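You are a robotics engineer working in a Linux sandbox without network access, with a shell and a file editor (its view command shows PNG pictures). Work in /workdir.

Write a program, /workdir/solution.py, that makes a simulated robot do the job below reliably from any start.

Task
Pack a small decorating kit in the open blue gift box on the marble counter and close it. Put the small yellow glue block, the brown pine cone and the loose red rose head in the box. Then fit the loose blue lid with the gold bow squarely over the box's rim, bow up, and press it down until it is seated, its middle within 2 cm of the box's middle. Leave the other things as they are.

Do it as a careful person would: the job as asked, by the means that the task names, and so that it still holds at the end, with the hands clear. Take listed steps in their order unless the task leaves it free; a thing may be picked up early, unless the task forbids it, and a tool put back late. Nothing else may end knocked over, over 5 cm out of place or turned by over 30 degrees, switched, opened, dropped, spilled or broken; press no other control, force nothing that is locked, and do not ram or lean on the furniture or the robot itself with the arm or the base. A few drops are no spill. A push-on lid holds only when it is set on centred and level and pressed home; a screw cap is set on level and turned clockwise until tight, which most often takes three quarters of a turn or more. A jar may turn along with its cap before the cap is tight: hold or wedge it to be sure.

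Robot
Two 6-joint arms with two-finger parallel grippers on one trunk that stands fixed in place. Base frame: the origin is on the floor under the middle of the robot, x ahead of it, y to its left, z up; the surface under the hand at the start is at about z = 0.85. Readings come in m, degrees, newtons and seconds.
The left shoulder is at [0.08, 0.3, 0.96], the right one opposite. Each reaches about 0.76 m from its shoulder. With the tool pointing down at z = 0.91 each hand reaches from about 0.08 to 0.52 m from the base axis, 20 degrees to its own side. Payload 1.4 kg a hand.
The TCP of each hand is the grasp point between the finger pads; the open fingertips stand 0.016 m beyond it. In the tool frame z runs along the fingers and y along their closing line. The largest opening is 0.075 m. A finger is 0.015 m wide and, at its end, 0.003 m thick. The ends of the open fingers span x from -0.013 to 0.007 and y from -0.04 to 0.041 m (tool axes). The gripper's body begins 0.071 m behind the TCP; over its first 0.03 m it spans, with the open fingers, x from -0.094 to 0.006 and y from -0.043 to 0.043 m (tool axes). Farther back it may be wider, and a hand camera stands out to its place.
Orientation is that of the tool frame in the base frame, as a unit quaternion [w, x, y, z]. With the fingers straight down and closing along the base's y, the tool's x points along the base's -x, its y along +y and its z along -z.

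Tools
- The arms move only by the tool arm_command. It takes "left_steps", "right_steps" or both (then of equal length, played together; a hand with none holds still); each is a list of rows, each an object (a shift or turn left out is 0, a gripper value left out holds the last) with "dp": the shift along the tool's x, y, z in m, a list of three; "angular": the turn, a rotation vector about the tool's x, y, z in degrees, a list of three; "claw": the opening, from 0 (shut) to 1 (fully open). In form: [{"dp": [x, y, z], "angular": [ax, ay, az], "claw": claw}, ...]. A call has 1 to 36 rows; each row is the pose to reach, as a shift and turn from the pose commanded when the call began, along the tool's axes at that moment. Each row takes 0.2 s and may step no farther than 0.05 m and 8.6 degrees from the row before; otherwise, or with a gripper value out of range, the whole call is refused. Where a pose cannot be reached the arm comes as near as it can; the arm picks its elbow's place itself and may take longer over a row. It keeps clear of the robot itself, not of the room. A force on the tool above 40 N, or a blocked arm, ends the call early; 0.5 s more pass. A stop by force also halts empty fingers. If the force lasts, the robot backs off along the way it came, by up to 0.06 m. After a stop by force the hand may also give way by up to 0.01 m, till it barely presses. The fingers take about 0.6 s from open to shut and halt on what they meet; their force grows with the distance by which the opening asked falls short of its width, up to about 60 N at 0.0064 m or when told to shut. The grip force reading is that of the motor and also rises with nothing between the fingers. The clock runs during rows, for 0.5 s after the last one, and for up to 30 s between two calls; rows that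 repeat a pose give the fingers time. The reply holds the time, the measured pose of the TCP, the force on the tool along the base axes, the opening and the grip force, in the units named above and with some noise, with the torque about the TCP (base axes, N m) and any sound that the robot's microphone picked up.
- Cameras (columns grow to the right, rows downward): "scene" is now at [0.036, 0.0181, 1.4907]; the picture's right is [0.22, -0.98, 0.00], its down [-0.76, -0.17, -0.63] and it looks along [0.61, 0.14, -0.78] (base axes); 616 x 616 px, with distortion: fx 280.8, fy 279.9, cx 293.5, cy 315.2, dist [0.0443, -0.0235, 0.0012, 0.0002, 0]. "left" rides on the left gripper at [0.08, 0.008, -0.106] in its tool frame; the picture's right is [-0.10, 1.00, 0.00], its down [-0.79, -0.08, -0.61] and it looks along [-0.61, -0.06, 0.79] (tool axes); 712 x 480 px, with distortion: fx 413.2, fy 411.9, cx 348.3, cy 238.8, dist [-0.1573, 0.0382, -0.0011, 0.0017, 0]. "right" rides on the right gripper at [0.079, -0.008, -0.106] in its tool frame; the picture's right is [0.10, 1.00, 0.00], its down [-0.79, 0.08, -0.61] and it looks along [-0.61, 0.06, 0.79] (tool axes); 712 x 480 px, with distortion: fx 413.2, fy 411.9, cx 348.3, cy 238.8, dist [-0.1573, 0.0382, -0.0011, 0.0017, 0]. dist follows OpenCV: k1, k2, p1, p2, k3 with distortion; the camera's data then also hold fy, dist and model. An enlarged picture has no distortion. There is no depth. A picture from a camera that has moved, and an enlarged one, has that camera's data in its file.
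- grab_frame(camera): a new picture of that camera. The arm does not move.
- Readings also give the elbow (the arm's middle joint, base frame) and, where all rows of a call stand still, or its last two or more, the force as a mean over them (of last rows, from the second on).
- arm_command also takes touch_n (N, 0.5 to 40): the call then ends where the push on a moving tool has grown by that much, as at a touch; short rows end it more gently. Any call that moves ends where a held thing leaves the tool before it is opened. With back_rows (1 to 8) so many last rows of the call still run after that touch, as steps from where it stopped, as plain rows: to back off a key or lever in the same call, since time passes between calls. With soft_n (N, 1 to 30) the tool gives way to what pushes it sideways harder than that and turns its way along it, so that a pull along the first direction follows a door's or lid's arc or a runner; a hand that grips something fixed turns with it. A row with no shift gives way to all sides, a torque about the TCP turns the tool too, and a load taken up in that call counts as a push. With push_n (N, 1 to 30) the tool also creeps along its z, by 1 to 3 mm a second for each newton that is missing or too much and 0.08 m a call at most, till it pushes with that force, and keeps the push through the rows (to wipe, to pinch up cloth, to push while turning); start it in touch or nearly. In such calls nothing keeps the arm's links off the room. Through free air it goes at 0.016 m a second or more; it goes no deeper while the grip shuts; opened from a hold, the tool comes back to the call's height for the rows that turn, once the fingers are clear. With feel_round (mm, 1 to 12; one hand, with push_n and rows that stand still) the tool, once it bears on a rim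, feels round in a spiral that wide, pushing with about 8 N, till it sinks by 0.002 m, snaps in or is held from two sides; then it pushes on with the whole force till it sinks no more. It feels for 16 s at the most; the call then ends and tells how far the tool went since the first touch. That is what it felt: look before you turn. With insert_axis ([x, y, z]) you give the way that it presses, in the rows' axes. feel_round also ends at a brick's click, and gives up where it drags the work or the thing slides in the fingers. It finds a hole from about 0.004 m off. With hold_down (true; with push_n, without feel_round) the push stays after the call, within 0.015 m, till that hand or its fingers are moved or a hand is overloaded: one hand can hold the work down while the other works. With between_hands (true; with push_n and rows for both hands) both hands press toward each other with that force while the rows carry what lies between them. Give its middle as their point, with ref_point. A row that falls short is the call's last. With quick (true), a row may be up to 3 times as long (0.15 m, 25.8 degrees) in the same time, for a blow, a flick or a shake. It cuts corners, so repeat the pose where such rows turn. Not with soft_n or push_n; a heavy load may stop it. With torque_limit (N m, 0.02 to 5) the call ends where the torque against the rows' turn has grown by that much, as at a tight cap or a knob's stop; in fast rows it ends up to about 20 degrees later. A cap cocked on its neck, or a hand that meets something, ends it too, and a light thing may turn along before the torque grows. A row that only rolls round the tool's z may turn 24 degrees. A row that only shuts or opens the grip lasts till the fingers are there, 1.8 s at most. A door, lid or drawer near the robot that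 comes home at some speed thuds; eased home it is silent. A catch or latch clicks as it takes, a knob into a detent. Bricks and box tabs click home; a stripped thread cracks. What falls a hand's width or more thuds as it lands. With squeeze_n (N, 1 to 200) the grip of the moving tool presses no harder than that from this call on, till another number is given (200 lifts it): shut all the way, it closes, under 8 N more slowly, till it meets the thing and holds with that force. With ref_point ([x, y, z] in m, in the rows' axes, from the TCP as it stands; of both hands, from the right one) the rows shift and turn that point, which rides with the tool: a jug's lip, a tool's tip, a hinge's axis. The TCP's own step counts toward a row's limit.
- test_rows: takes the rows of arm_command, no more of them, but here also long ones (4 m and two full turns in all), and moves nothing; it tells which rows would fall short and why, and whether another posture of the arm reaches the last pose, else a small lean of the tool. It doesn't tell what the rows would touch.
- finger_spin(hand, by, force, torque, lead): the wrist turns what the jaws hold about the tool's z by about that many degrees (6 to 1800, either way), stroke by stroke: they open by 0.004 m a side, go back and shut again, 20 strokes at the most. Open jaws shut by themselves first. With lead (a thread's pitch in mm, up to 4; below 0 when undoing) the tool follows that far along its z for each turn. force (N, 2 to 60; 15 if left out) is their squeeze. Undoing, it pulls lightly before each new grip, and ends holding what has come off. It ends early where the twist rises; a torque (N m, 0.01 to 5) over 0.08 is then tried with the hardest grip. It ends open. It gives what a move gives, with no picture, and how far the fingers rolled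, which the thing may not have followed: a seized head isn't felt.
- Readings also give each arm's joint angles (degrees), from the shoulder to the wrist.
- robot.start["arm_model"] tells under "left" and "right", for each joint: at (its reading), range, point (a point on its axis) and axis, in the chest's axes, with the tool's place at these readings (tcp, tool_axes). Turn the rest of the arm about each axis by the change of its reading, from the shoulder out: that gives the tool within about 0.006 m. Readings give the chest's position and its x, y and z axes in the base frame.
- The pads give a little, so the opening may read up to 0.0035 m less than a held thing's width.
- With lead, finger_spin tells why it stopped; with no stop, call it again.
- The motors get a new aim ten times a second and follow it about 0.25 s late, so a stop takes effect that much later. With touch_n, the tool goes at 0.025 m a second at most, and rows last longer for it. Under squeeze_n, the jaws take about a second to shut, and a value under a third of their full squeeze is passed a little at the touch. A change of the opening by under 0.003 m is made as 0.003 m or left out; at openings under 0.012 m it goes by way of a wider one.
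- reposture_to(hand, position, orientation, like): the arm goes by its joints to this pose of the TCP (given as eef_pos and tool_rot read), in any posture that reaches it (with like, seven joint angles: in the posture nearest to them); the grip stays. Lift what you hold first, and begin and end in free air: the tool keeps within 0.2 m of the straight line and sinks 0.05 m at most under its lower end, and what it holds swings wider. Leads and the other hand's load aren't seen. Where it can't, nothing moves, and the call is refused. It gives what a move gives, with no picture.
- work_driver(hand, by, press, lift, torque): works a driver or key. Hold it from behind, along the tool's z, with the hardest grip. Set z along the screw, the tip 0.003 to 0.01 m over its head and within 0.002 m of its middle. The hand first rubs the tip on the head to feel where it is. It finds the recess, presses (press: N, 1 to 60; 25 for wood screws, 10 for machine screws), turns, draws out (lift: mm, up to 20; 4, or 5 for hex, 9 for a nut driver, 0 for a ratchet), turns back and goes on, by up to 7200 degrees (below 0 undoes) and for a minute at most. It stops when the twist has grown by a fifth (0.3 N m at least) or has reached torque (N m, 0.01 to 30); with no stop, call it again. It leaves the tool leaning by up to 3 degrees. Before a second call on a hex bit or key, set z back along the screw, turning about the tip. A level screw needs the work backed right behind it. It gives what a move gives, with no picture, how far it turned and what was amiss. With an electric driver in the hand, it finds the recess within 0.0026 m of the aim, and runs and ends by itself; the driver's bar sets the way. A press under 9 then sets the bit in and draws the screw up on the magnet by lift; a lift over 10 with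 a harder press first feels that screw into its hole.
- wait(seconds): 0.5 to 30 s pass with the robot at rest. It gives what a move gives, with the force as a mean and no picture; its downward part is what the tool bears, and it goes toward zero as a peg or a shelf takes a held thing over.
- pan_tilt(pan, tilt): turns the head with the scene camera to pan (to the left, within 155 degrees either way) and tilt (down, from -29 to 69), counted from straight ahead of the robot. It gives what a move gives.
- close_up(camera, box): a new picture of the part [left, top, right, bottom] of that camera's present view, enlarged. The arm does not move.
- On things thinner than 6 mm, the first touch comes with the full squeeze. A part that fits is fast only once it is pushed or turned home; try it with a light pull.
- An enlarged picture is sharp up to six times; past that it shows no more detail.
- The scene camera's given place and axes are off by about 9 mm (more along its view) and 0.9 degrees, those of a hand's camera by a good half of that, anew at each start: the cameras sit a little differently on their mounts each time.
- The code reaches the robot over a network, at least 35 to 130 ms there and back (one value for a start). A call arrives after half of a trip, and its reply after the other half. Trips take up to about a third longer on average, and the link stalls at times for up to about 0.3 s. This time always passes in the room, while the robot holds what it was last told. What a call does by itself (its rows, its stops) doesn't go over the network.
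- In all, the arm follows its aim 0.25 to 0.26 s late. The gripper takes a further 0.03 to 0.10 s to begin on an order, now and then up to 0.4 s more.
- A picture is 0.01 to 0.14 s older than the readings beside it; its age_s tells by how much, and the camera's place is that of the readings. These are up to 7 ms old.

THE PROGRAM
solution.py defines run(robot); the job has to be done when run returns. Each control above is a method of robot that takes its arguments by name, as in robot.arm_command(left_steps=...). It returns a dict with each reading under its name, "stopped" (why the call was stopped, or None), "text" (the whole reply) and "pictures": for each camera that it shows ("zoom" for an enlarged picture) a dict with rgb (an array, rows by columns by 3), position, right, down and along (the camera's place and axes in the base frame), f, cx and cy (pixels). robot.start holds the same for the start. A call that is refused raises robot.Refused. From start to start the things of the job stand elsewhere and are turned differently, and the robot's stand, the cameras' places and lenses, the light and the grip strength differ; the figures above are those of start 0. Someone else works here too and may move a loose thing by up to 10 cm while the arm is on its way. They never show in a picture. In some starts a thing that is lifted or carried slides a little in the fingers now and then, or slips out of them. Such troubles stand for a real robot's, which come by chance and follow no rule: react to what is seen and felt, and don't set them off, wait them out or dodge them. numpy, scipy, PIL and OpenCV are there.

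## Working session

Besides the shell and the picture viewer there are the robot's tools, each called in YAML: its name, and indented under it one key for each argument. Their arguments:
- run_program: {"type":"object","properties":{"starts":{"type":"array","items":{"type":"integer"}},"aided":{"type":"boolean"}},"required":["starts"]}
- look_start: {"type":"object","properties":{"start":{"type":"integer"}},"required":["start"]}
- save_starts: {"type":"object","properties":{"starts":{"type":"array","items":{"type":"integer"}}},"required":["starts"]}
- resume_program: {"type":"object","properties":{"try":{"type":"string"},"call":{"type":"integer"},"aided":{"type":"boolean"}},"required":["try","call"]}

Start 0 reads:
t: 0.0
left_eef_pos: [0.3088, 0.3023, 0.8851]
left_tool_rot: [0.007, -0.001, 1.0, 0.004]
left_force: [0.3, -0.4, -0.1]
left_ft_torque: [0.03, -0.03, -0.03]
left_width: 0.075
left_gripper_force: 0.1
left_joint angles: [-0.3, 7.8, 0.0, 118.2, 53.2, 90.4, -0.2]
left_elbow: [0.1161, 0.2998, 1.222]
right_eef_pos: [0.3978, -0.3011, 0.8842]
right_tool_rot: [0.002, 0.0, 1.0, 0.002]
right_force: [0.2, -0.5, 0.5]
right_ft_torque: [0.03, -0.01, 0.0]
right_width: 0.075
right_gripper_force: 0.0
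right_joint angles: [-0.3, 26.8, 0.0, 93.3, 59.8, 89.8, -0.3]
right_elbow: [0.1991, -0.3011, 1.1958]
chest position: [-0.0, 0.0001, 0.96]
chest axes: [[1.0, 0.0, 0.0], [0.0, 1.0, 0.0], [0.0, 0.0, 1.0]]
head pan, tilt: [12.5, 51.1]
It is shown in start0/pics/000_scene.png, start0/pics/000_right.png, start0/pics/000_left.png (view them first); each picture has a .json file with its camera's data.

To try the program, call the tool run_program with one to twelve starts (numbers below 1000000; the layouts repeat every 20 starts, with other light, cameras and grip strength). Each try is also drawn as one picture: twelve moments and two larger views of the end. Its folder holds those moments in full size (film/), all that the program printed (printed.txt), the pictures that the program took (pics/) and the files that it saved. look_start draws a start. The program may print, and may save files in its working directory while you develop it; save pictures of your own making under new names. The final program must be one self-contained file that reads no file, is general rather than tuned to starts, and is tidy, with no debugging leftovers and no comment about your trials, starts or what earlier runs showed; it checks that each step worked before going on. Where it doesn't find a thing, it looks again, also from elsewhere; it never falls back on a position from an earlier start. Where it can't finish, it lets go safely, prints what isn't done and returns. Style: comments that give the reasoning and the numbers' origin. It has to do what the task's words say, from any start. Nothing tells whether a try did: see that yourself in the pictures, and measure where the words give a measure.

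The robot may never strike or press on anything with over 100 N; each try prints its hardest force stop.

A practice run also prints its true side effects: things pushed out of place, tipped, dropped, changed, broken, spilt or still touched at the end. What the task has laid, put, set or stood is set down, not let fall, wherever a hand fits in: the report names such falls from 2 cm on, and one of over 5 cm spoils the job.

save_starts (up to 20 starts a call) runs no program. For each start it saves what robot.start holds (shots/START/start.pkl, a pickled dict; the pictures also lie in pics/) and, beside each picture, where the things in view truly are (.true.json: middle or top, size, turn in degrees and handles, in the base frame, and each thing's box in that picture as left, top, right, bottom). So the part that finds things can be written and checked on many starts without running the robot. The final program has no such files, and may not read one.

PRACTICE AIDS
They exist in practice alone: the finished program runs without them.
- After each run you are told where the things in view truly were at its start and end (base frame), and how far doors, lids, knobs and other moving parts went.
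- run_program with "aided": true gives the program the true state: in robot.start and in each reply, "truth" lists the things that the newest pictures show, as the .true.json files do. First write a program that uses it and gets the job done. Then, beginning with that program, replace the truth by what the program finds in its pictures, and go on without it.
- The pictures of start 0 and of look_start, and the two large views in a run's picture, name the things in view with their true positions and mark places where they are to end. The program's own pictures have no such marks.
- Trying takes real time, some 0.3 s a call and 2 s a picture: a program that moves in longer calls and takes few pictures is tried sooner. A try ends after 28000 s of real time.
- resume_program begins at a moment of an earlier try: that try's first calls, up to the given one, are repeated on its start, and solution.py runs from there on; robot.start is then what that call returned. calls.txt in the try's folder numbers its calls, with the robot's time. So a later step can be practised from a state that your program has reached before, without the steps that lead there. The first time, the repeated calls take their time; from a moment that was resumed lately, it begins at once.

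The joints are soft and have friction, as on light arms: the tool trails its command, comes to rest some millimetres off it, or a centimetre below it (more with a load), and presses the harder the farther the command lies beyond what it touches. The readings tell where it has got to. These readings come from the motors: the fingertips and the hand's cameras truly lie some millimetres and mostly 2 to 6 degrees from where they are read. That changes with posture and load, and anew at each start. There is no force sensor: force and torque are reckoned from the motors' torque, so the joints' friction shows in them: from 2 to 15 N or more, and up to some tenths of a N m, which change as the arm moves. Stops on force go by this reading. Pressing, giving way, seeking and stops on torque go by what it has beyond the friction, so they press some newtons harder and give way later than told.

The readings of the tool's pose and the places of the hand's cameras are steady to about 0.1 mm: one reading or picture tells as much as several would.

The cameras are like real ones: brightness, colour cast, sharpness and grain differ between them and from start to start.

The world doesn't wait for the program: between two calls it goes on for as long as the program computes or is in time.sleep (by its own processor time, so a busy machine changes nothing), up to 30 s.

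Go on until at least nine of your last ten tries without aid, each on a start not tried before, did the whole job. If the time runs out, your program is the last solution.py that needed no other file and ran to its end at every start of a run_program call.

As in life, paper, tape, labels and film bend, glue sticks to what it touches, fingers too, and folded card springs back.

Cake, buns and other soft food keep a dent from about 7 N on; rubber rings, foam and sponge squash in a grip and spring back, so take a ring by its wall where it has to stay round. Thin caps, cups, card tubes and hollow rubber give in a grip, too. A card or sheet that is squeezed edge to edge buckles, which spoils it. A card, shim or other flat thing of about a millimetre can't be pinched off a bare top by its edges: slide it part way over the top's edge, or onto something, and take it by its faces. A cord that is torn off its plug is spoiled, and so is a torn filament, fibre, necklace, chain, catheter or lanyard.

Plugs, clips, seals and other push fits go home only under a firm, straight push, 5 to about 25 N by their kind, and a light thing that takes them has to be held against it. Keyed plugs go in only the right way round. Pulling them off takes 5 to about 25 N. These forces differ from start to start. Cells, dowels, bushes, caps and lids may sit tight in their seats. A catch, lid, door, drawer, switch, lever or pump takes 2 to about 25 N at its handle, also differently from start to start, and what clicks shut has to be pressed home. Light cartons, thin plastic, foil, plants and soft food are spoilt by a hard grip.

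```bash
cd /workdir; ls -laR . | head -50; cat start0/pics/*.json; nproc; free -g; python3 -c "import cv2, numpy, scipy; print(cv2.__version__, numpy.__version__, scipy.__version__)"; pip list 2>/dev/null
```

```text
.:
total 16
drwxr-xr-x  4 agent agent 4096 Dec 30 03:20 .
drwxr-xr-x 22 root  root  4096 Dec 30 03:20 ..
drwxr-xr-x  2 agent agent 4096 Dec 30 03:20 pics
drwxr-xr-x  3 agent agent 4096 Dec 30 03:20 start0

./pics:
total 8
drwxr-xr-x 2 agent agent 4096 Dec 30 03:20 .
drwxr-xr-x 4 agent agent 4096 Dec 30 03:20 ..

./start0:
total 12
drwxr-xr-x 3 agent agent 4096 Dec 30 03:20 .
drwxr-xr-x 4 agent agent 4096 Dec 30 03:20 ..
drwxr-xr-x 2 agent agent 4096 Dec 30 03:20 pics

./start0/pics:
total 1592
drwxr-xr-x 2 agent agent   4096 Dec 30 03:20 .
drwxr-xr-x 3 agent agent   4096 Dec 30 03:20 ..
-rw-r--r-- 1 agent agent    278 Jan  1  1970 000_left.json
-rw-r--r-- 1 agent agent 500971 Jan  1  1970 000_left.png
-rw-r--r-- 1 agent agent    276 Jan  1  1970 000_right.json
-rw-r--r-- 1 agent agent 482691 Jan  1  1970 000_right.png
-rw-r--r-- 1 agent agent    273 Jan  1  1970 000_scene.json
-rw-r--r-- 1 agent agent 620680 Jan  1  1970 000_scene.png
{"position": [0.2277, 0.3092, 0.9907], "right": [0.0963, 0.9953, 0.0082], "down": [0.7788, -0.0805, 0.6221], "along": [0.6199, -0.0536, -0.7829], "f": 413.2, "cx": 348.3, "cy": 238.8, "fy": 411.9, "dist": [-0.1573, 0.0382, -0.0011, 0.0017, 0], "model": "radial", "age_s": 0.038}{"position": [0.318, -0.3104, 0.9901], "right": [-0.0972, 0.9952, 0.0023], "down": [0.7849, 0.0753, 0.6149], "along": [0.6118, 0.0615, -0.7885], "f": 413.2, "cx": 348.3, "cy": 238.8, "fy": 411.9, "dist": [-0.1573, 0.0382, -0.0011, 0.0017, 0], "model": "radial", "age_s": 0.04}{"position": [0.036, 0.0181, 1.4907], "right": [0.2159, -0.9764, 0.0], "down": [-0.7598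, -0.168, -0.6281], "along": [0.6133, 0.1356, -0.7781], "f": 280.8, "cx": 293.5, "cy": 315.2, "fy": 279.9, "dist": [0.0443, -0.0235, 0.0012, 0.0002, 0], "model": "radial", "age_s": 0.04}2
               total        used        free      shared  buff/cache   available
Mem:               3           0           3           0           0           3
Swap:              0           0           0
4.12.0 2.3.5 1.16.1
```

View /workdir/start0/pics/000_scene.png

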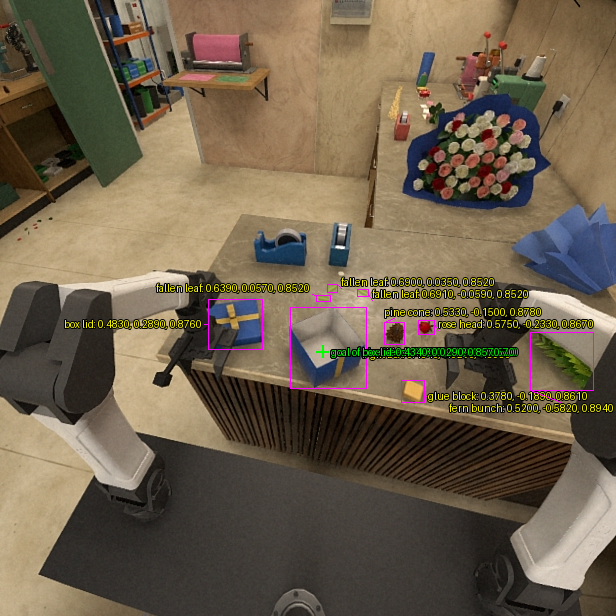

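View /workdir/start0/pics/000_left.png

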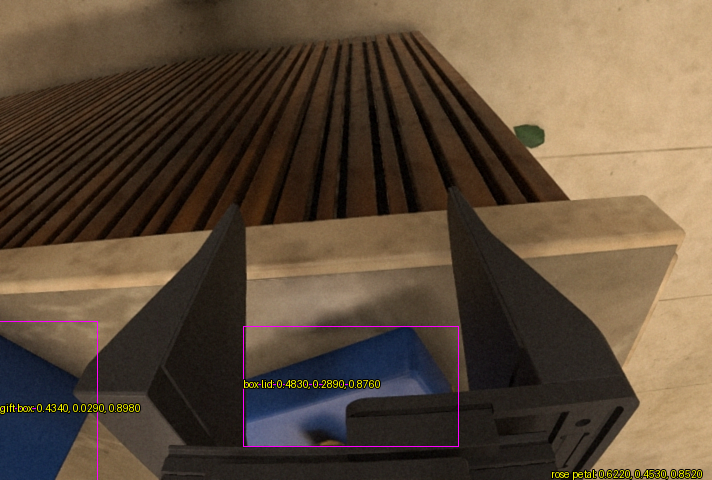

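View /workdir/start0/pics/000_right.png

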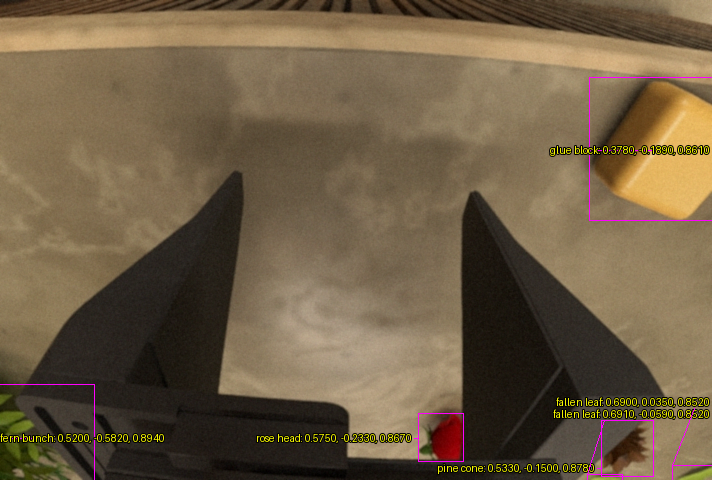

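save_starts:
  starts: [0,1,2,3,4,5,6,7,8,9,10,11,12,13,14,15,16,17,18,19]

```text
shots/0: start.pkl, pics/000_scene.true.json, pics/000_right.true.json, pics/000_left.true.json
shots/1: start.pkl, pics/000_scene.true.json, pics/000_right.true.json, pics/000_left.true.json
shots/2: start.pkl, pics/000_scene.true.json, pics/000_right.true.json, pics/000_left.true.json
start 3: the simulator could not run this start; take another
shots/4: start.pkl, pics/000_scene.true.json, pics/000_right.true.json, pics/000_left.true.json
shots/5: start.pkl, pics/000_scene.true.json, pics/000_right.true.json, pics/000_left.true.json
shots/6: start.pkl, pics/000_scene.true.json, pics/000_right.true.json, pics/000_left.true.json
shots/7: start.pkl, pics/000_scene.true.json, pics/000_right.true.json, pics/000_left.true.json
shots/8: start.pkl, pics/000_scene.true.json, pics/000_right.true.json, pics/000_left.true.json
shots/9: start.pkl, pics/000_scene.true.json, pics/000_right.true.json, pics/000_left.true.json
shots/10: start.pkl, pics/000_scene.true.json, pics/000_right.true.json, pics/000_left.true.json
shots/11: start.pkl, pics/000_scene.true.json, pics/000_right.true.json, pics/000_left.true.json
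shots/12: start.pkl, pics/000_scene.true.json, pics/000_right.true.json, pics/000_left.true.json
shots/13: start.pkl, pics/000_scene.true.json, pics/000_right.true.json, pics/000_left.true.json
shots/14: start.pkl, pics/000_scene.true.json, pics/000_right.true.json, pics/000_left.true.json
shots/15: start.pkl, pics/000_scene.true.json, pics/000_right.true.json, pics/000_left.true.json
shots/16: start.pkl, pics/000_scene.true.json, pics/000_right.true.json, pics/000_left.true.json
shots/17: start.pkl, pics/000_scene.true.json, pics/000_right.true.json, pics/000_left.true.json
shots/18: start.pkl, pics/000_scene.true.json, pics/000_right.true.json, pics/000_left.true.json
shots/19: start.pkl, pics/000_scene.true.json, pics/000_right.true.json, pics/000_left.true.json
```

```bash
cd /workdir; ls shots/0 shots/0/pics; cat shots/0/pics/000_scene.true.json; echo; python3 -c "
import pickle
d=pickle.load(open('shots/0/start.pkl','rb'))
for k,v in d.items():
    if k=='pictures':
        for c,p in v.items(): print(c,{a:(b if a!='rgb' else b.shape) for a,b in p.items()})
    else: print(k,':',v)
"
```

```text
shots/0:
pics
start.pkl

shots/0/pics:
000_left.json
000_left.png
000_left.true.json
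000_right.json
000_right.png
000_right.true.json
000_scene.json
000_scene.png
000_scene.true.json
{"time_s": 0.0, "things": [{"name": "glue block", "centre": [0.378, -0.189, 0.861], "size": [0.04, 0.04, 0.022], "yaw": -106.0, "tilt": 0, "foot_top_z": [0.85, 0.872], "box": [401, 380, 424, 402]}, {"name": "gift box", "centre": [0.434, 0.029, 0.898], "size": [0.131, 0.131, 0.097], "yaw": -51.0, "tilt": 0, "foot_top_z": [0.85, 0.947], "box": [290, 307, 366, 388]}, {"name": "pine cone", "centre": [0.533, -0.15, 0.878], "size": [0.044, 0.044, 0.056], "yaw": 80.0, "tilt": 0, "foot_top_z": [0.85, 0.906], "box": [384, 322, 404, 344]}, {"name": "rose head", "centre": [0.575, -0.233, 0.867], "size": [0.039, 0.04, 0.035], "yaw": 114.0, "tilt": 0, "foot_top_z": [0.85, 0.885], "box": [418, 320, 434, 334]}, {"name": "box lid", "centre": [0.483, 0.289, 0.876], "size": [0.139, 0.139, 0.052], "yaw": 22.0, "tilt": 0, "foot_top_z": [0.85, 0.902], "box": [208, 299, 262, 349]}, {"name": "fern bunch", "centre": [0.52, -0.582, 0.894], "size": [0.294, 0.398, 0.088], "yaw": -90.0, "tilt": 0, "foot_top_z": [0.85, 0.938], "box": [530, 332, 593, 390]}, {"name": "rose petal", "centre": [0.622, 0.453, 0.852], "size": [0.034, 0.035, 0.004], "yaw": -100.0, "tilt": 0, "foot_top_z": [0.85, 0.854]}, {"name": "fallen leaf", "centre": [0.691, -0.059, 0.852], "size": [0.045, 0.027, 0.004], "yaw": 60.0, "tilt": 0, "foot_top_z": [0.85, 0.854], "box": [357, 289, 368, 296]}, {"name": "fallen leaf", "centre": [0.639, 0.057, 0.852], "size": [0.045, 0.027, 0.004], "yaw": -90.0, "tilt": 0, "foot_top_z": [0.85, 0.854], "box": [316, 295, 330, 301]}, {"name": "fallen leaf", "centre": [0.69, 0.035, 0.852], "size": [0.045, 0.027, 0.004], "yaw": -40.0, "tilt": 0, "foot_top_z": [0.85, 0.854], "box": [327, 284, 337, 292]}]}
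stopped : None
text : t: 0.0
left_eef_pos: [0.3088, 0.3023, 0.8851]
left_tool_rot: [0.007, -0.001, 1.0, 0.004]
left_force: [0.3, -0.4, -0.1]
left_ft_torque: [0.03, -0.03, -0.03]
left_width: 0.075
left_gripper_force: 0.1
left_joint angles: [-0.3, 7.8, 0.0, 118.2, 53.2, 90.4, -0.2]
left_elbow: [0.1161, 0.2998, 1.222]
right_eef_pos: [0.3978, -0.3011, 0.8842]
right_tool_rot: [0.002, 0.0, 1.0, 0.002]
right_force: [0.2, -0.5, 0.5]
right_ft_torque: [0.03, -0.01, 0.0]
right_width: 0.075
right_gripper_force: 0.0
right_joint angles: [-0.3, 26.8, 0.0, 93.3, 59.8, 89.8, -0.3]
right_elbow: [0.1991, -0.3011, 1.1958]
chest position: [-0.0, 0.0001, 0.96]
chest axes: [[1.0, 0.0, 0.0], [0.0, 1.0, 0.0], [0.0, 0.0, 1.0]]
head pan, tilt: [12.5, 51.1]
t : 0.0
left_eef_pos : [0.3088, 0.3023, 0.8851]
left_tool_rot : [0.007, -0.001, 1.0, 0.004]
left_force : [0.3, -0.4, -0.1]
left_ft_torque : [0.03, -0.03, -0.03]
left_width : 0.075
left_gripper_force : 0.1
left_joint angles : [-0.3, 7.8, 0.0, 118.2, 53.2, 90.4, -0.2]
left_elbow : [0.1161, 0.2998, 1.222]
right_eef_pos : [0.3978, -0.3011, 0.8842]
right_tool_rot : [0.002, 0.0, 1.0, 0.002]
right_force : [0.2, -0.5, 0.5]
right_ft_torque : [0.03, -0.01, 0.0]
right_width : 0.075
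right_gripper_force : 0.0
right_joint angles : [-0.3, 26.8, 0.0, 93.3, 59.8, 89.8, -0.3]
right_elbow : [0.1991, -0.3011, 1.1958]
chest position : [-0.0, 0.0001, 0.96]
chest axes : [[1.0, 0.0, 0.0], [0.0, 1.0, 0.0], [0.0, 0.0, 1.0]]
head pan, tilt : [12.5, 51.1]
scene {'position': array([0.036 , 0.0181, 1.4907]), 'right': array([ 0.2159, -0.9764,  0.    ]), 'down': array([-0.7598, -0.168 , -0.6281]), 'along': array([ 0.6133,  0.1356, -0.7781]), 'f': 280.8, 'cx': 293.5, 'cy': 315.2, 'fy': 279.9, 'dist': array([ 0.0443, -0.0235,  0.0012,  0.0002,  0.    ]), 'model': 'radial', 'age_s': 0.04, 'rgb': (616, 616, 3)}
right {'position': array([ 0.318 , -0.3104,  0.9901]), 'right': array([-0.0972,  0.9952,  0.0023]), 'down': array([0.7849, 0.0753, 0.6149]), 'along': array([ 0.6118,  0.0615, -0.7885]), 'f': 413.2, 'cx': 348.3, 'cy': 238.8, 'fy': 411.9, 'dist': array([-0.1573,  0.0382, -0.0011,  0.0017,  0.    ]), 'model': 'radial', 'age_s': 0.04, 'rgb': (480, 712, 3)}
left {'position': array([0.2277, 0.3092, 0.9907]), 'right': array([0.0963, 0.9953, 0.0082]), 'down': array([ 0.7788, -0.0805,  0.6221]), 'along': array([ 0.6199, -0.0536, -0.7829]), 'f': 413.2, 'cx': 348.3, 'cy': 238.8, 'fy': 411.9, 'dist': array([-0.1573,  0.0382, -0.0011,  0.0017,  0.    ]), 'model': 'radial', 'age_s': 0.038, 'rgb': (480, 712, 3)}
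arm_model : {'left': {'at': [-0.26, 7.83, 0.0, 118.19, 53.21, 90.41, -0.18], 'range': [[-148.0, 173.0], [-88.0, 118.0], [0.0, 0.0], [2.0, 175.0], [-88.0, 88.0], [2.0, 178.0], [-118.0, 118.0]], 'point': [[0.06, 0.3, -0.0409], [0.08, 0.3001, 0.0], [0.08, 0.3001, 0.0], [0.1159, 0.3002, 0.2615], [0.3494, 0.3013, 0.166], [0.3899, 0.3015, 0.0926], [0.3509, 0.3016, 0.0567]], 'axis': [[0.0, 0.0, -1.0], [-0.0045, 1.0, 0.0], [0.0, 0.0, 0.0], [-0.0045, 1.0, 0.0], [-0.0045, 1.0, 0.0], [0.9999, 0.0045, 0.0136], [-0.0136, -0.0073, 0.9999]], 'slides': [False, False, False, False, False, False, False], 'tcp': [0.3087, 0.3025, -0.0748], 'tool_axes': [[-0.9999, -0.0013, -0.0136], [-0.0014, 1.0, 0.0073], [0.0136, 0.0073, -0.9999]]}, 'right': {'at': [-0.27, 26.77, 0.0, 93.28, 59.75, 89.81, -0.27], 'range': [[-148.0, 173.0], [-88.0, 118.0], [0.0, 0.0], [2.0, 175.0], [-88.0, 88.0], [2.0, 178.0], [-118.0, 118.0]], 'point': [[0.06, -0.3, -0.0409], [0.08, -0.3001, 0.0], [0.08, -0.3001, 0.0], [0.1989, -0.3006, 0.2357], [0.441, -0.3017, 0.1649], [0.4808, -0.302, 0.0911], [0.4414, -0.3017, 0.0556]], 'axis': [[0.0, 0.0, 1.0], [0.0046, 1.0, 0.0], [0.0, 0.0, 0.0], [0.0046, 1.0, 0.0], [0.0046, 1.0, 0.0], [-1.0, 0.0046, -0.0033], [0.0034, 0.0032, -1.0]], 'slides': [False, False, False, False, False, False, False], 'tcp': [0.3978, -0.3012, -0.0755], 'tool_axes': [[-1.0, 0.0, -0.0034], [0.0, 1.0, 0.0032], [0.0034, 0.0032, -1.0]]}}
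```

```bash
cd /workdir; python3 -c "
import json,pickle,glob
import numpy as np
for s in range(20):
    try: t=json.load(open(f'shots/{s}/pics/000_scene.true.json'))
    except: continue
    d=pickle.load(open(f'shots/{s}/start.pkl','rb'))
    print('==',s,d['left_eef_pos'],d['right_eef_pos'],d['head pan, tilt'],d['chest position'], d['pictures']['scene']['position'], d['pictures']['scene']['f'])
    for th in t['things']:
        if th['name'] in ('fallen leaf',): continue
        print('   ',th['name'],th['centre'],th['size'],th['yaw'],th['tilt'],th['foot_top_z'],th.get('box'), th.get('handles',''))
"
python3 -c "
from PIL import Image
import os
ims=[Image.open(f'/workdir/shots/{s}/pics/000_scene.png') for s in range(20) if s!=3]
for k in range(0,19,6):
    M=Image.new('RGB',(616*3,616*2))
    for i,im in enumerate(ims[k:k+6]): M.paste(im,((i%3)*616,(i//3)*616))
    M.save(f'/workdir/m{k}.png')
"
```

```text
== 0 [0.3088, 0.3023, 0.8851] [0.3978, -0.3011, 0.8842] [12.5, 51.1] [-0.0, 0.0001, 0.96] [0.036  0.0181 1.4907] 280.8
    glue block [0.378, -0.189, 0.861] [0.04, 0.04, 0.022] -106.0 0 [0.85, 0.872] [401, 380, 424, 402] 
    gift box [0.434, 0.029, 0.898] [0.131, 0.131, 0.097] -51.0 0 [0.85, 0.947] [290, 307, 366, 388] 
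    pine cone [0.533, -0.15, 0.878] [0.044, 0.044, 0.056] 80.0 0 [0.85, 0.906] [384, 322, 404, 344] 
    rose head [0.575, -0.233, 0.867] [0.039, 0.04, 0.035] 114.0 0 [0.85, 0.885] [418, 320, 434, 334] 
    box lid [0.483, 0.289, 0.876] [0.139, 0.139, 0.052] 22.0 0 [0.85, 0.902] [208, 299, 262, 349] 
    fern bunch [0.52, -0.582, 0.894] [0.294, 0.398, 0.088] -90.0 0 [0.85, 0.938] [530, 332, 593, 390] 
    rose petal [0.622, 0.453, 0.852] [0.034, 0.035, 0.004] -100.0 0 [0.85, 0.854] None 
== 1 [0.3976, 0.3003, 0.8857] [0.3966, -0.3004, 0.8847] [10.6, 50.3] [-0.0003, 0.0, 0.9599] [0.0375 0.0157 1.4919] 284.3
    glue block [0.42, -0.129, 0.861] [0.04, 0.04, 0.022] -20.0 0 [0.85, 0.872] [372, 361, 393, 381] 
    gift box [0.467, -0.007, 0.898] [0.131, 0.131, 0.097] -175.0 0 [0.85, 0.947] [309, 305, 368, 374] 
    pine cone [0.63, -0.172, 0.878] [0.044, 0.044, 0.056] -174.0 0 [0.85, 0.906] [389, 297, 407, 317] 
    rose head [0.51, -0.176, 0.867] [0.039, 0.04, 0.035] -89.0 0 [0.85, 0.885] [394, 334, 410, 348] 
    box lid [0.491, 0.21, 0.876] [0.139, 0.139, 0.052] 47.0 0 [0.85, 0.902] [224, 298, 293, 359] 
    fern bunch [0.57, -0.582, 0.894] [0.294, 0.398, 0.088] -90.0 0 [0.85, 0.938] [523, 281, 595, 384] 
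== 2 [0.3994, 0.2995, 0.8849] [0.3971, -0.3005, 0.8847] [15.7, 51.2] [-0.0001, 0.0, 0.96] [0.0348 0.0227 1.4906] 281.4
    glue block [0.559, -0.182, 0.861] [0.04, 0.04, 0.022] 152.0 0 [0.85, 0.872] [410, 319, 431, 338] 
    gift box [0.485, 0.016, 0.898] [0.131, 0.131, 0.097] -100.0 0 [0.85, 0.947] [309, 287, 380, 365] 
    pine cone [0.623, -0.073, 0.878] [0.044, 0.044, 0.056] -19.0 0 [0.85, 0.906] [373, 289, 389, 309] 
    rose head [0.486, -0.205, 0.867] [0.039, 0.04, 0.035] -35.0 0 [0.85, 0.885] [420, 345, 439, 361] 
    box lid [0.594, 0.344, 0.876] [0.139, 0.139, 0.052] 147.0 0 [0.85, 0.902] [209, 257, 272, 305] 
    rose petal [0.416, -0.563, 0.851] [0.02, 0.021, 0.002] 110.0 0 [0.85, 0.852] [599, 418, 608, 427] 
    fern bunch [0.57, -0.532, 0.894] [0.294, 0.398, 0.088] -90.0 0 [0.85, 0.938] [540, 284, 632, 410] 
    rose petal [0.672, 0.503, 0.852] [0.034, 0.035, 0.004] -100.0 0 [0.85, 0.854] None 
== 4 [0.3074, 0.3007, 0.8864] [0.3982, -0.3003, 0.8854] [14.5, 42.2] [-0.0001, -0.0, 0.9601] [0.044  0.0233 1.5044] 282.2
    glue block [0.418, -0.082, 0.861] [0.04, 0.04, 0.022] -52.0 0 [0.85, 0.872] [364, 395, 387, 417] 
    gift box [0.482, 0.073, 0.898] [0.131, 0.131, 0.097] 36.0 0 [0.85, 0.947] [288, 328, 356, 401] 
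    pine cone [0.539, -0.125, 0.878] [0.044, 0.044, 0.056] 107.0 0 [0.85, 0.906] [384, 357, 404, 377] 
    rose head [0.607, -0.204, 0.867] [0.039, 0.04, 0.035] 18.0 0 [0.85, 0.885] [417, 349, 432, 362] 
    box lid [0.48, 0.363, 0.876] [0.139, 0.139, 0.052] -116.0 0 [0.85, 0.902] [186, 328, 254, 362] 
    fern bunch [0.57, -0.532, 0.894] [0.294, 0.398, 0.088] -90.0 0 [0.85, 0.938] [520, 324, 600, 435] 
    dye pail [0.529, -0.687, 0.925] [0.132, 0.129, 0.15] -90.0 0 [0.85, 1.0] [647, 365, 662, 385] 
    rose petal [0.672, 0.503, 0.852] [0.034, 0.035, 0.004] -100.0 0 [0.85, 0.854] [205, 300, 213, 306] 
== 5 [0.3051, 0.3004, 0.8845] [0.3974, -0.3023, 0.8846] [7.1, 53.9] [-0.0001, -0.0002, 0.9599] [0.0341 0.01   1.4866] 285.8
    glue block [0.372, -0.147, 0.861] [0.04, 0.04, 0.022] 164.0 0 [0.85, 0.872] [360, 351, 380, 372] 
    gift box [0.55, 0.035, 0.898] [0.131, 0.131, 0.097] -8.0 0 [0.85, 0.947] [272, 256, 333, 323] 
    pine cone [0.554, -0.168, 0.878] [0.044, 0.044, 0.056] -7.0 0 [0.85, 0.906] [367, 292, 384, 312] 
    rose head [0.465, -0.1, 0.867] [0.039, 0.04, 0.035] 134.0 0 [0.85, 0.885] [343, 318, 359, 334] 
    box lid [0.469, 0.336, 0.876] [0.139, 0.139, 0.052] 87.0 0 [0.85, 0.902] [174, 286, 223, 338] 
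    fern bunch [0.52, -0.532, 0.894] [0.294, 0.398, 0.088] -90.0 0 [0.85, 0.938] [482, 293, 543, 351] 
    dye pail [0.479, -0.687, 0.925] [0.132, 0.129, 0.15] -90.0 0 [0.85, 1.0] [604, 290, 634, 350] 
== 6 [0.3986, 0.2998, 0.8868] [0.3972, -0.3, 0.8855] [3.0, 60.9] [0.0, 0.0, 0.96] [0.0257 0.0038 1.4773] 308.1
    glue block [0.54, -0.125, 0.861] [0.04, 0.04, 0.022] -68.0 0 [0.85, 0.872] [348, 252, 369, 270] 
    gift box [0.457, 0.101, 0.898] [0.131, 0.131, 0.097] -119.0 0 [0.85, 0.947] [220, 231, 303, 318] 
    pine cone [0.58, -0.192, 0.878] [0.044, 0.044, 0.056] -79.0 0 [0.85, 0.906] [375, 235, 394, 259] 
    rose head [0.397, -0.078, 0.867] [0.039, 0.04, 0.035] -38.0 0 [0.85, 0.885] [330, 300, 348, 316] 
    box lid [0.568, 0.289, 0.876] [0.139, 0.139, 0.052] 176.0 0 [0.85, 0.902] [174, 220, 231, 272] 
    fern bunch [0.52, -0.532, 0.894] [0.294, 0.398, 0.088] -90.0 0 [0.85, 0.938] [491, 238, 565, 302] 
    rose petal [0.622, 0.503, 0.852] [0.034, 0.035, 0.004] -100.0 0 [0.85, 0.854] [119, 225, 132, 234] 
    tape dispenser [0.804, 0.278, 0.893] [0.17, 0.068, 0.087] -86.0 0 [0.85, 0.937] [180, 154, 248, 197] Traceback (most recent call last):
  File "<string>", line 11, in <module>
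    print('   ',th['name'],th['centre'],th['size'],th['yaw'],th['tilt'],th['foot_top_z'],th.get('box'), th.get('handles',''))
                                        ~~^^^^^^^^
KeyError: 'size'
```

```bash
cd /workdir; python3 -c "
import json,pickle,glob
import numpy as np
for s in range(6,20):
    try: t=json.load(open(f'shots/{s}/pics/000_scene.true.json'))
    except: continue
    d=pickle.load(open(f'shots/{s}/start.pkl','rb'))
    print('==',s,d['left_eef_pos'],d['right_eef_pos'],d['head pan, tilt'],d['chest position'], d['pictures']['scene']['position'], d['pictures']['scene']['f'])
    for th in t['things']:
        if th['name'] in ('fallen leaf',): continue
        if 'size' not in th: print('   ',th); continue
        print('   ',th['name'],th['centre'],th['size'],th['yaw'],th['tilt'],th['foot_top_z'])
"

```

```text
== 6 [0.3986, 0.2998, 0.8868] [0.3972, -0.3, 0.8855] [3.0, 60.9] [0.0, 0.0, 0.96] [0.0257 0.0038 1.4773] 308.1
    glue block [0.54, -0.125, 0.861] [0.04, 0.04, 0.022] -68.0 0 [0.85, 0.872]
    gift box [0.457, 0.101, 0.898] [0.131, 0.131, 0.097] -119.0 0 [0.85, 0.947]
    pine cone [0.58, -0.192, 0.878] [0.044, 0.044, 0.056] -79.0 0 [0.85, 0.906]
    rose head [0.397, -0.078, 0.867] [0.039, 0.04, 0.035] -38.0 0 [0.85, 0.885]
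    box lid [0.568, 0.289, 0.876] [0.139, 0.139, 0.052] 176.0 0 [0.85, 0.902]
    fern bunch [0.52, -0.532, 0.894] [0.294, 0.398, 0.088] -90.0 0 [0.85, 0.938]
    rose petal [0.622, 0.503, 0.852] [0.034, 0.035, 0.004] -100.0 0 [0.85, 0.854]
    tape dispenser [0.804, 0.278, 0.893] [0.17, 0.068, 0.087] -86.0 0 [0.85, 0.937]
    {'name': 'blue tape dispenser roll', 'centre': [0.806, 0.255, 0.921], 'moves': 'turns', 'axis': [1.0, 0.07, 0.0], 'pivot': [0.806, 0.255, 0.921], 'now': -0.0, 'shut_open': [0.0, 360.0], 'box': [206, 150, 237, 175]}
    rose petal [0.763, 0.066, 0.851] [0.02, 0.021, 0.002] -30.0 0 [0.85, 0.852]
== 7 [0.3979, 0.303, 0.8852] [0.3057, -0.2976, 0.8846] [-0.7, 46.4] [-0.0001, -0.0001, 0.96] [ 4.3000e-02 -1.2000e-03  1.4978e+00] 327.1
    glue block [0.426, -0.257, 0.861] [0.04, 0.04, 0.022] 108.0 0 [0.85, 0.872]
    gift box [0.513, 0.001, 0.898] [0.131, 0.131, 0.097] -15.0 0 [0.85, 0.947]
    pine cone [0.463, -0.16, 0.878] [0.044, 0.044, 0.056] 138.0 0 [0.85, 0.906]
    rose head [0.559, -0.213, 0.867] [0.039, 0.04, 0.035] -25.0 0 [0.85, 0.885]
    box lid [0.607, 0.201, 0.876] [0.139, 0.139, 0.052] -98.0 0 [0.85, 0.902]
    fern bunch [0.57, -0.582, 0.894] [0.294, 0.398, 0.088] -90.0 0 [0.85, 0.938]
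== 8 [0.3936, 0.3, 0.8898] [0.3963, -0.3009, 0.8843] [13.2, 59.3] [0.0001, -0.0001, 0.9601] [0.026  0.017  1.4794] 281.8
    glue block [0.369, 0.007, 0.861] [0.04, 0.04, 0.022] -39.0 0 [0.85, 0.872]
    gift box [0.581, 0.001, 0.898] [0.131, 0.131, 0.097] 94.0 0 [0.85, 0.947]
    pine cone [0.605, -0.156, 0.878] [0.044, 0.044, 0.056] -53.0 0 [0.85, 0.906]
    rose head [0.514, -0.202, 0.867] [0.039, 0.04, 0.035] 159.0 0 [0.85, 0.885]
    box lid [0.488, 0.329, 0.876] [0.139, 0.139, 0.052] 161.0 0 [0.85, 0.902]
    fern bunch [0.52, -0.532, 0.894] [0.294, 0.398, 0.088] -90.0 0 [0.85, 0.938]
    tape dispenser [0.804, 0.278, 0.893] [0.17, 0.068, 0.087] -86.0 0 [0.85, 0.937]
    {'name': 'blue tape dispenser roll', 'centre': [0.806, 0.255, 0.921], 'moves': 'turns', 'axis': [1.0, 0.07, 0.0], 'pivot': [0.806, 0.255, 0.921], 'now': -0.0, 'shut_open': [0.0, 360.0], 'box': [259, 171, 288, 193]}
== 9 [0.3088, 0.2996, 0.8852] [0.3975, -0.3007, 0.8842] [1.1, 61.5] [0.0001, -0.0001, 0.9599] [2.4900e-02 1.3000e-03 1.4766e+00] 282.9
    glue block [0.504, -0.216, 0.861] [0.04, 0.04, 0.022] -85.0 0 [0.85, 0.872]
    gift box [0.554, -0.068, 0.898] [0.131, 0.131, 0.097] -84.0 0 [0.85, 0.947]
    pine cone [0.589, -0.219, 0.878] [0.044, 0.044, 0.056] -135.0 0 [0.85, 0.906]
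    rose head [0.427, -0.156, 0.867] [0.039, 0.04, 0.035] -157.0 0 [0.85, 0.885]
    box lid [0.474, 0.282, 0.876] [0.139, 0.139, 0.052] 65.0 0 [0.85, 0.902]
    fern bunch [0.52, -0.582, 0.894] [0.294, 0.398, 0.088] -90.0 0 [0.85, 0.938]
    dye pail [0.479, -0.737, 0.925] [0.132, 0.129, 0.15] -90.0 0 [0.85, 1.0]
== 10 [0.3976, 0.2998, 0.8845] [0.3959, -0.3014, 0.8843] [-2.9, 50.9] [0.0001, -0.0, 0.9601] [ 0.0381 -0.0043  1.4909] 297.1
    glue block [0.423, -0.195, 0.861] [0.04, 0.04, 0.022] -144.0 0 [0.85, 0.872]
    gift box [0.502, -0.032, 0.898] [0.131, 0.131, 0.097] 140.0 0 [0.85, 0.947]
    pine cone [0.534, -0.184, 0.878] [0.044, 0.044, 0.056] 37.0 0 [0.85, 0.906]
    rose head [0.479, -0.261, 0.867] [0.039, 0.04, 0.035] -89.0 0 [0.85, 0.885]
    box lid [0.583, 0.167, 0.876] [0.139, 0.139, 0.052] -78.0 0 [0.85, 0.902]
    fern bunch [0.57, -0.582, 0.894] [0.294, 0.398, 0.088] -90.0 0 [0.85, 0.938]
== 11 [0.3045, 0.3002, 0.8843] [0.3976, -0.2984, 0.8843] [15.0, 63.4] [-0.0001, -0.0, 0.9601] [0.02   0.0176 1.4742] 281.3
    glue block [0.402, -0.074, 0.861] [0.04, 0.04, 0.022] -170.0 0 [0.85, 0.872]
    gift box [0.446, 0.133, 0.898] [0.131, 0.131, 0.097] 4.0 0 [0.85, 0.947]
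    pine cone [0.502, -0.086, 0.878] [0.044, 0.044, 0.056] -104.0 0 [0.85, 0.906]
    rose head [0.539, -0.183, 0.867] [0.039, 0.04, 0.035] -168.0 0 [0.85, 0.885]
    box lid [0.425, 0.312, 0.876] [0.139, 0.139, 0.052] 87.0 0 [0.85, 0.902]
    fern bunch [0.52, -0.532, 0.894] [0.294, 0.398, 0.088] -90.0 0 [0.85, 0.938]
== 12 [0.3971, 0.3, 0.8849] [0.3954, -0.298, 0.8841] [7.6, 40.4] [0.0, 0.0, 0.96] [0.0476 0.0124 1.5074] 282.1
    glue block [0.583, -0.135, 0.861] [0.04, 0.04, 0.022] -83.0 0 [0.85, 0.872]
    gift box [0.541, 0.027, 0.898] [0.131, 0.131, 0.097] -57.0 0 [0.85, 0.947]
    pine cone [0.665, -0.242, 0.878] [0.044, 0.044, 0.056] -101.0 0 [0.85, 0.906]
    rose head [0.599, -0.206, 0.867] [0.039, 0.04, 0.035] 170.0 0 [0.85, 0.885]
    box lid [0.635, 0.279, 0.876] [0.139, 0.139, 0.052] -54.0 0 [0.85, 0.902]
    fern bunch [0.62, -0.582, 0.894] [0.294, 0.398, 0.088] -90.0 0 [0.85, 0.938]
== 13 [0.3985, 0.3016, 0.8871] [0.3984, -0.3036, 0.8848] [5.5, 50.8] [-0.0001, 0.0002, 0.9599] [0.038  0.008  1.4912] 331.0
    glue block [0.457, -0.194, 0.861] [0.04, 0.04, 0.022] 151.0 0 [0.85, 0.872]
    gift box [0.469, -0.033, 0.898] [0.131, 0.131, 0.097] 51.0 0 [0.85, 0.947]
    pine cone [0.604, -0.141, 0.878] [0.044, 0.044, 0.056] -140.0 0 [0.85, 0.906]
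    rose head [0.626, -0.215, 0.867] [0.039, 0.04, 0.035] -130.0 0 [0.85, 0.885]
    box lid [0.581, 0.172, 0.876] [0.139, 0.139, 0.052] -28.0 0 [0.85, 0.902]
    fern bunch [0.57, -0.582, 0.894] [0.294, 0.398, 0.088] -90.0 0 [0.85, 0.938]
== 14 [0.3937, 0.3024, 0.8904] [0.3978, -0.3001, 0.8844] [8.2, 48.1] [0.0001, 0.0, 0.9601] [0.0403 0.0124 1.4952] 293.0
    glue block [0.432, -0.177, 0.861] [0.04, 0.04, 0.022] 156.0 0 [0.85, 0.872]
    gift box [0.558, -0.079, 0.898] [0.131, 0.131, 0.097] 89.0 0 [0.85, 0.947]
    pine cone [0.546, -0.192, 0.878] [0.044, 0.044, 0.056] 19.0 0 [0.85, 0.906]
    rose head [0.587, -0.261, 0.867] [0.039, 0.04, 0.035] 99.0 0 [0.85, 0.885]
    box lid [0.477, 0.195, 0.876] [0.139, 0.139, 0.052] 36.0 0 [0.85, 0.902]
    fern bunch [0.57, -0.632, 0.894] [0.294, 0.398, 0.088] -90.0 0 [0.85, 0.938]
== 15 [0.394, 0.2994, 0.8916] [0.3977, -0.3038, 0.8848] [1.0, 48.2] [-0.0001, 0.0002, 0.96] [0.0411 0.0016 1.495 ] 306.7
    glue block [0.475, -0.163, 0.861] [0.04, 0.04, 0.022] 138.0 0 [0.85, 0.872]
    gift box [0.632, -0.056, 0.898] [0.131, 0.131, 0.097] 0.0 0 [0.85, 0.947]
    pine cone [0.581, -0.2, 0.878] [0.044, 0.044, 0.056] 54.0 0 [0.85, 0.906]
    rose head [0.449, -0.253, 0.867] [0.039, 0.04, 0.035] -8.0 0 [0.85, 0.885]
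    box lid [0.572, 0.167, 0.876] [0.139, 0.139, 0.052] 129.0 0 [0.85, 0.902]
    fern bunch [0.57, -0.582, 0.894] [0.294, 0.398, 0.088] -90.0 0 [0.85, 0.938]
== 16 [0.3972, 0.3007, 0.8853] [0.3982, -0.2976, 0.8842] [11.3, 53.7] [-0.0001, 0.0001, 0.96] [0.0334 0.0159 1.4869] 294.1
    glue block [0.554, -0.111, 0.861] [0.04, 0.04, 0.022] -78.0 0 [0.85, 0.872]
    gift box [0.51, 0.019, 0.898] [0.131, 0.131, 0.097] 179.0 0 [0.85, 0.947]
    pine cone [0.493, -0.182, 0.878] [0.044, 0.044, 0.056] 147.0 0 [0.85, 0.906]
    rose head [0.61, -0.17, 0.867] [0.039, 0.04, 0.035] -80.0 0 [0.85, 0.885]
    box lid [0.541, 0.351, 0.876] [0.139, 0.139, 0.052] -179.0 0 [0.85, 0.902]
    fern bunch [0.57, -0.532, 0.894] [0.294, 0.398, 0.088] -90.0 0 [0.85, 0.938]
    dye pail [0.529, -0.687, 0.925] [0.132, 0.129, 0.15] -90.0 0 [0.85, 1.0]
== 17 [0.3982, 0.3024, 0.8861] [0.3976, -0.3011, 0.8844] [7.5, 46.3] [-0.0, 0.0, 0.9601] [0.0424 0.0117 1.498 ] 304.6
    glue block [0.504, -0.196, 0.861] [0.04, 0.04, 0.022] 50.0 0 [0.85, 0.872]
    gift box [0.642, -0.047, 0.898] [0.131, 0.131, 0.097] 94.0 0 [0.85, 0.947]
    pine cone [0.652, -0.165, 0.878] [0.044, 0.044, 0.056] -126.0 0 [0.85, 0.906]
    rose head [0.617, -0.241, 0.867] [0.039, 0.04, 0.035] 69.0 0 [0.85, 0.885]
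    box lid [0.639, 0.144, 0.876] [0.139, 0.139, 0.052] 166.0 0 [0.85, 0.902]
    fern bunch [0.62, -0.582, 0.894] [0.294, 0.398, 0.088] -90.0 0 [0.85, 0.938]
== 18 [0.398, 0.2979, 0.8848] [0.3937, -0.2996, 0.8846] [-2.6, 55.0] [0.0001, -0.0001, 0.96] [ 0.0334 -0.0036  1.4851] 326.8
    glue block [0.502, -0.232, 0.861] [0.04, 0.04, 0.022] 32.0 0 [0.85, 0.872]
    gift box [0.479, -0.058, 0.898] [0.131, 0.131, 0.097] 37.0 0 [0.85, 0.947]
    pine cone [0.652, -0.208, 0.878] [0.044, 0.044, 0.056] -37.0 0 [0.85, 0.906]
    rose head [0.606, -0.301, 0.867] [0.039, 0.04, 0.035] 131.0 0 [0.85, 0.885]
    box lid [0.482, 0.217, 0.876] [0.139, 0.139, 0.052] 163.0 0 [0.85, 0.902]
    fern bunch [0.57, -0.632, 0.894] [0.294, 0.398, 0.088] -90.0 0 [0.85, 0.938]
== 19 [0.3978, 0.3036, 0.8855] [0.3976, -0.303, 0.8845] [4.4, 48.1] [-0.0001, -0.0001, 0.9599] [0.041  0.0066 1.4952] 287.1
    glue block [0.453, -0.252, 0.861] [0.04, 0.04, 0.022] 127.0 0 [0.85, 0.872]
    gift box [0.562, -0.037, 0.898] [0.131, 0.131, 0.097] 23.0 0 [0.85, 0.947]
    pine cone [0.649, -0.171, 0.878] [0.044, 0.044, 0.056] -87.0 0 [0.85, 0.906]
    rose head [0.585, -0.25, 0.867] [0.039, 0.04, 0.035] 25.0 0 [0.85, 0.885]
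    box lid [0.498, 0.21, 0.876] [0.139, 0.139, 0.052] 5.0 0 [0.85, 0.902]
    fern bunch [0.57, -0.582, 0.894] [0.294, 0.398, 0.088] -90.0 0 [0.85, 0.938]
```

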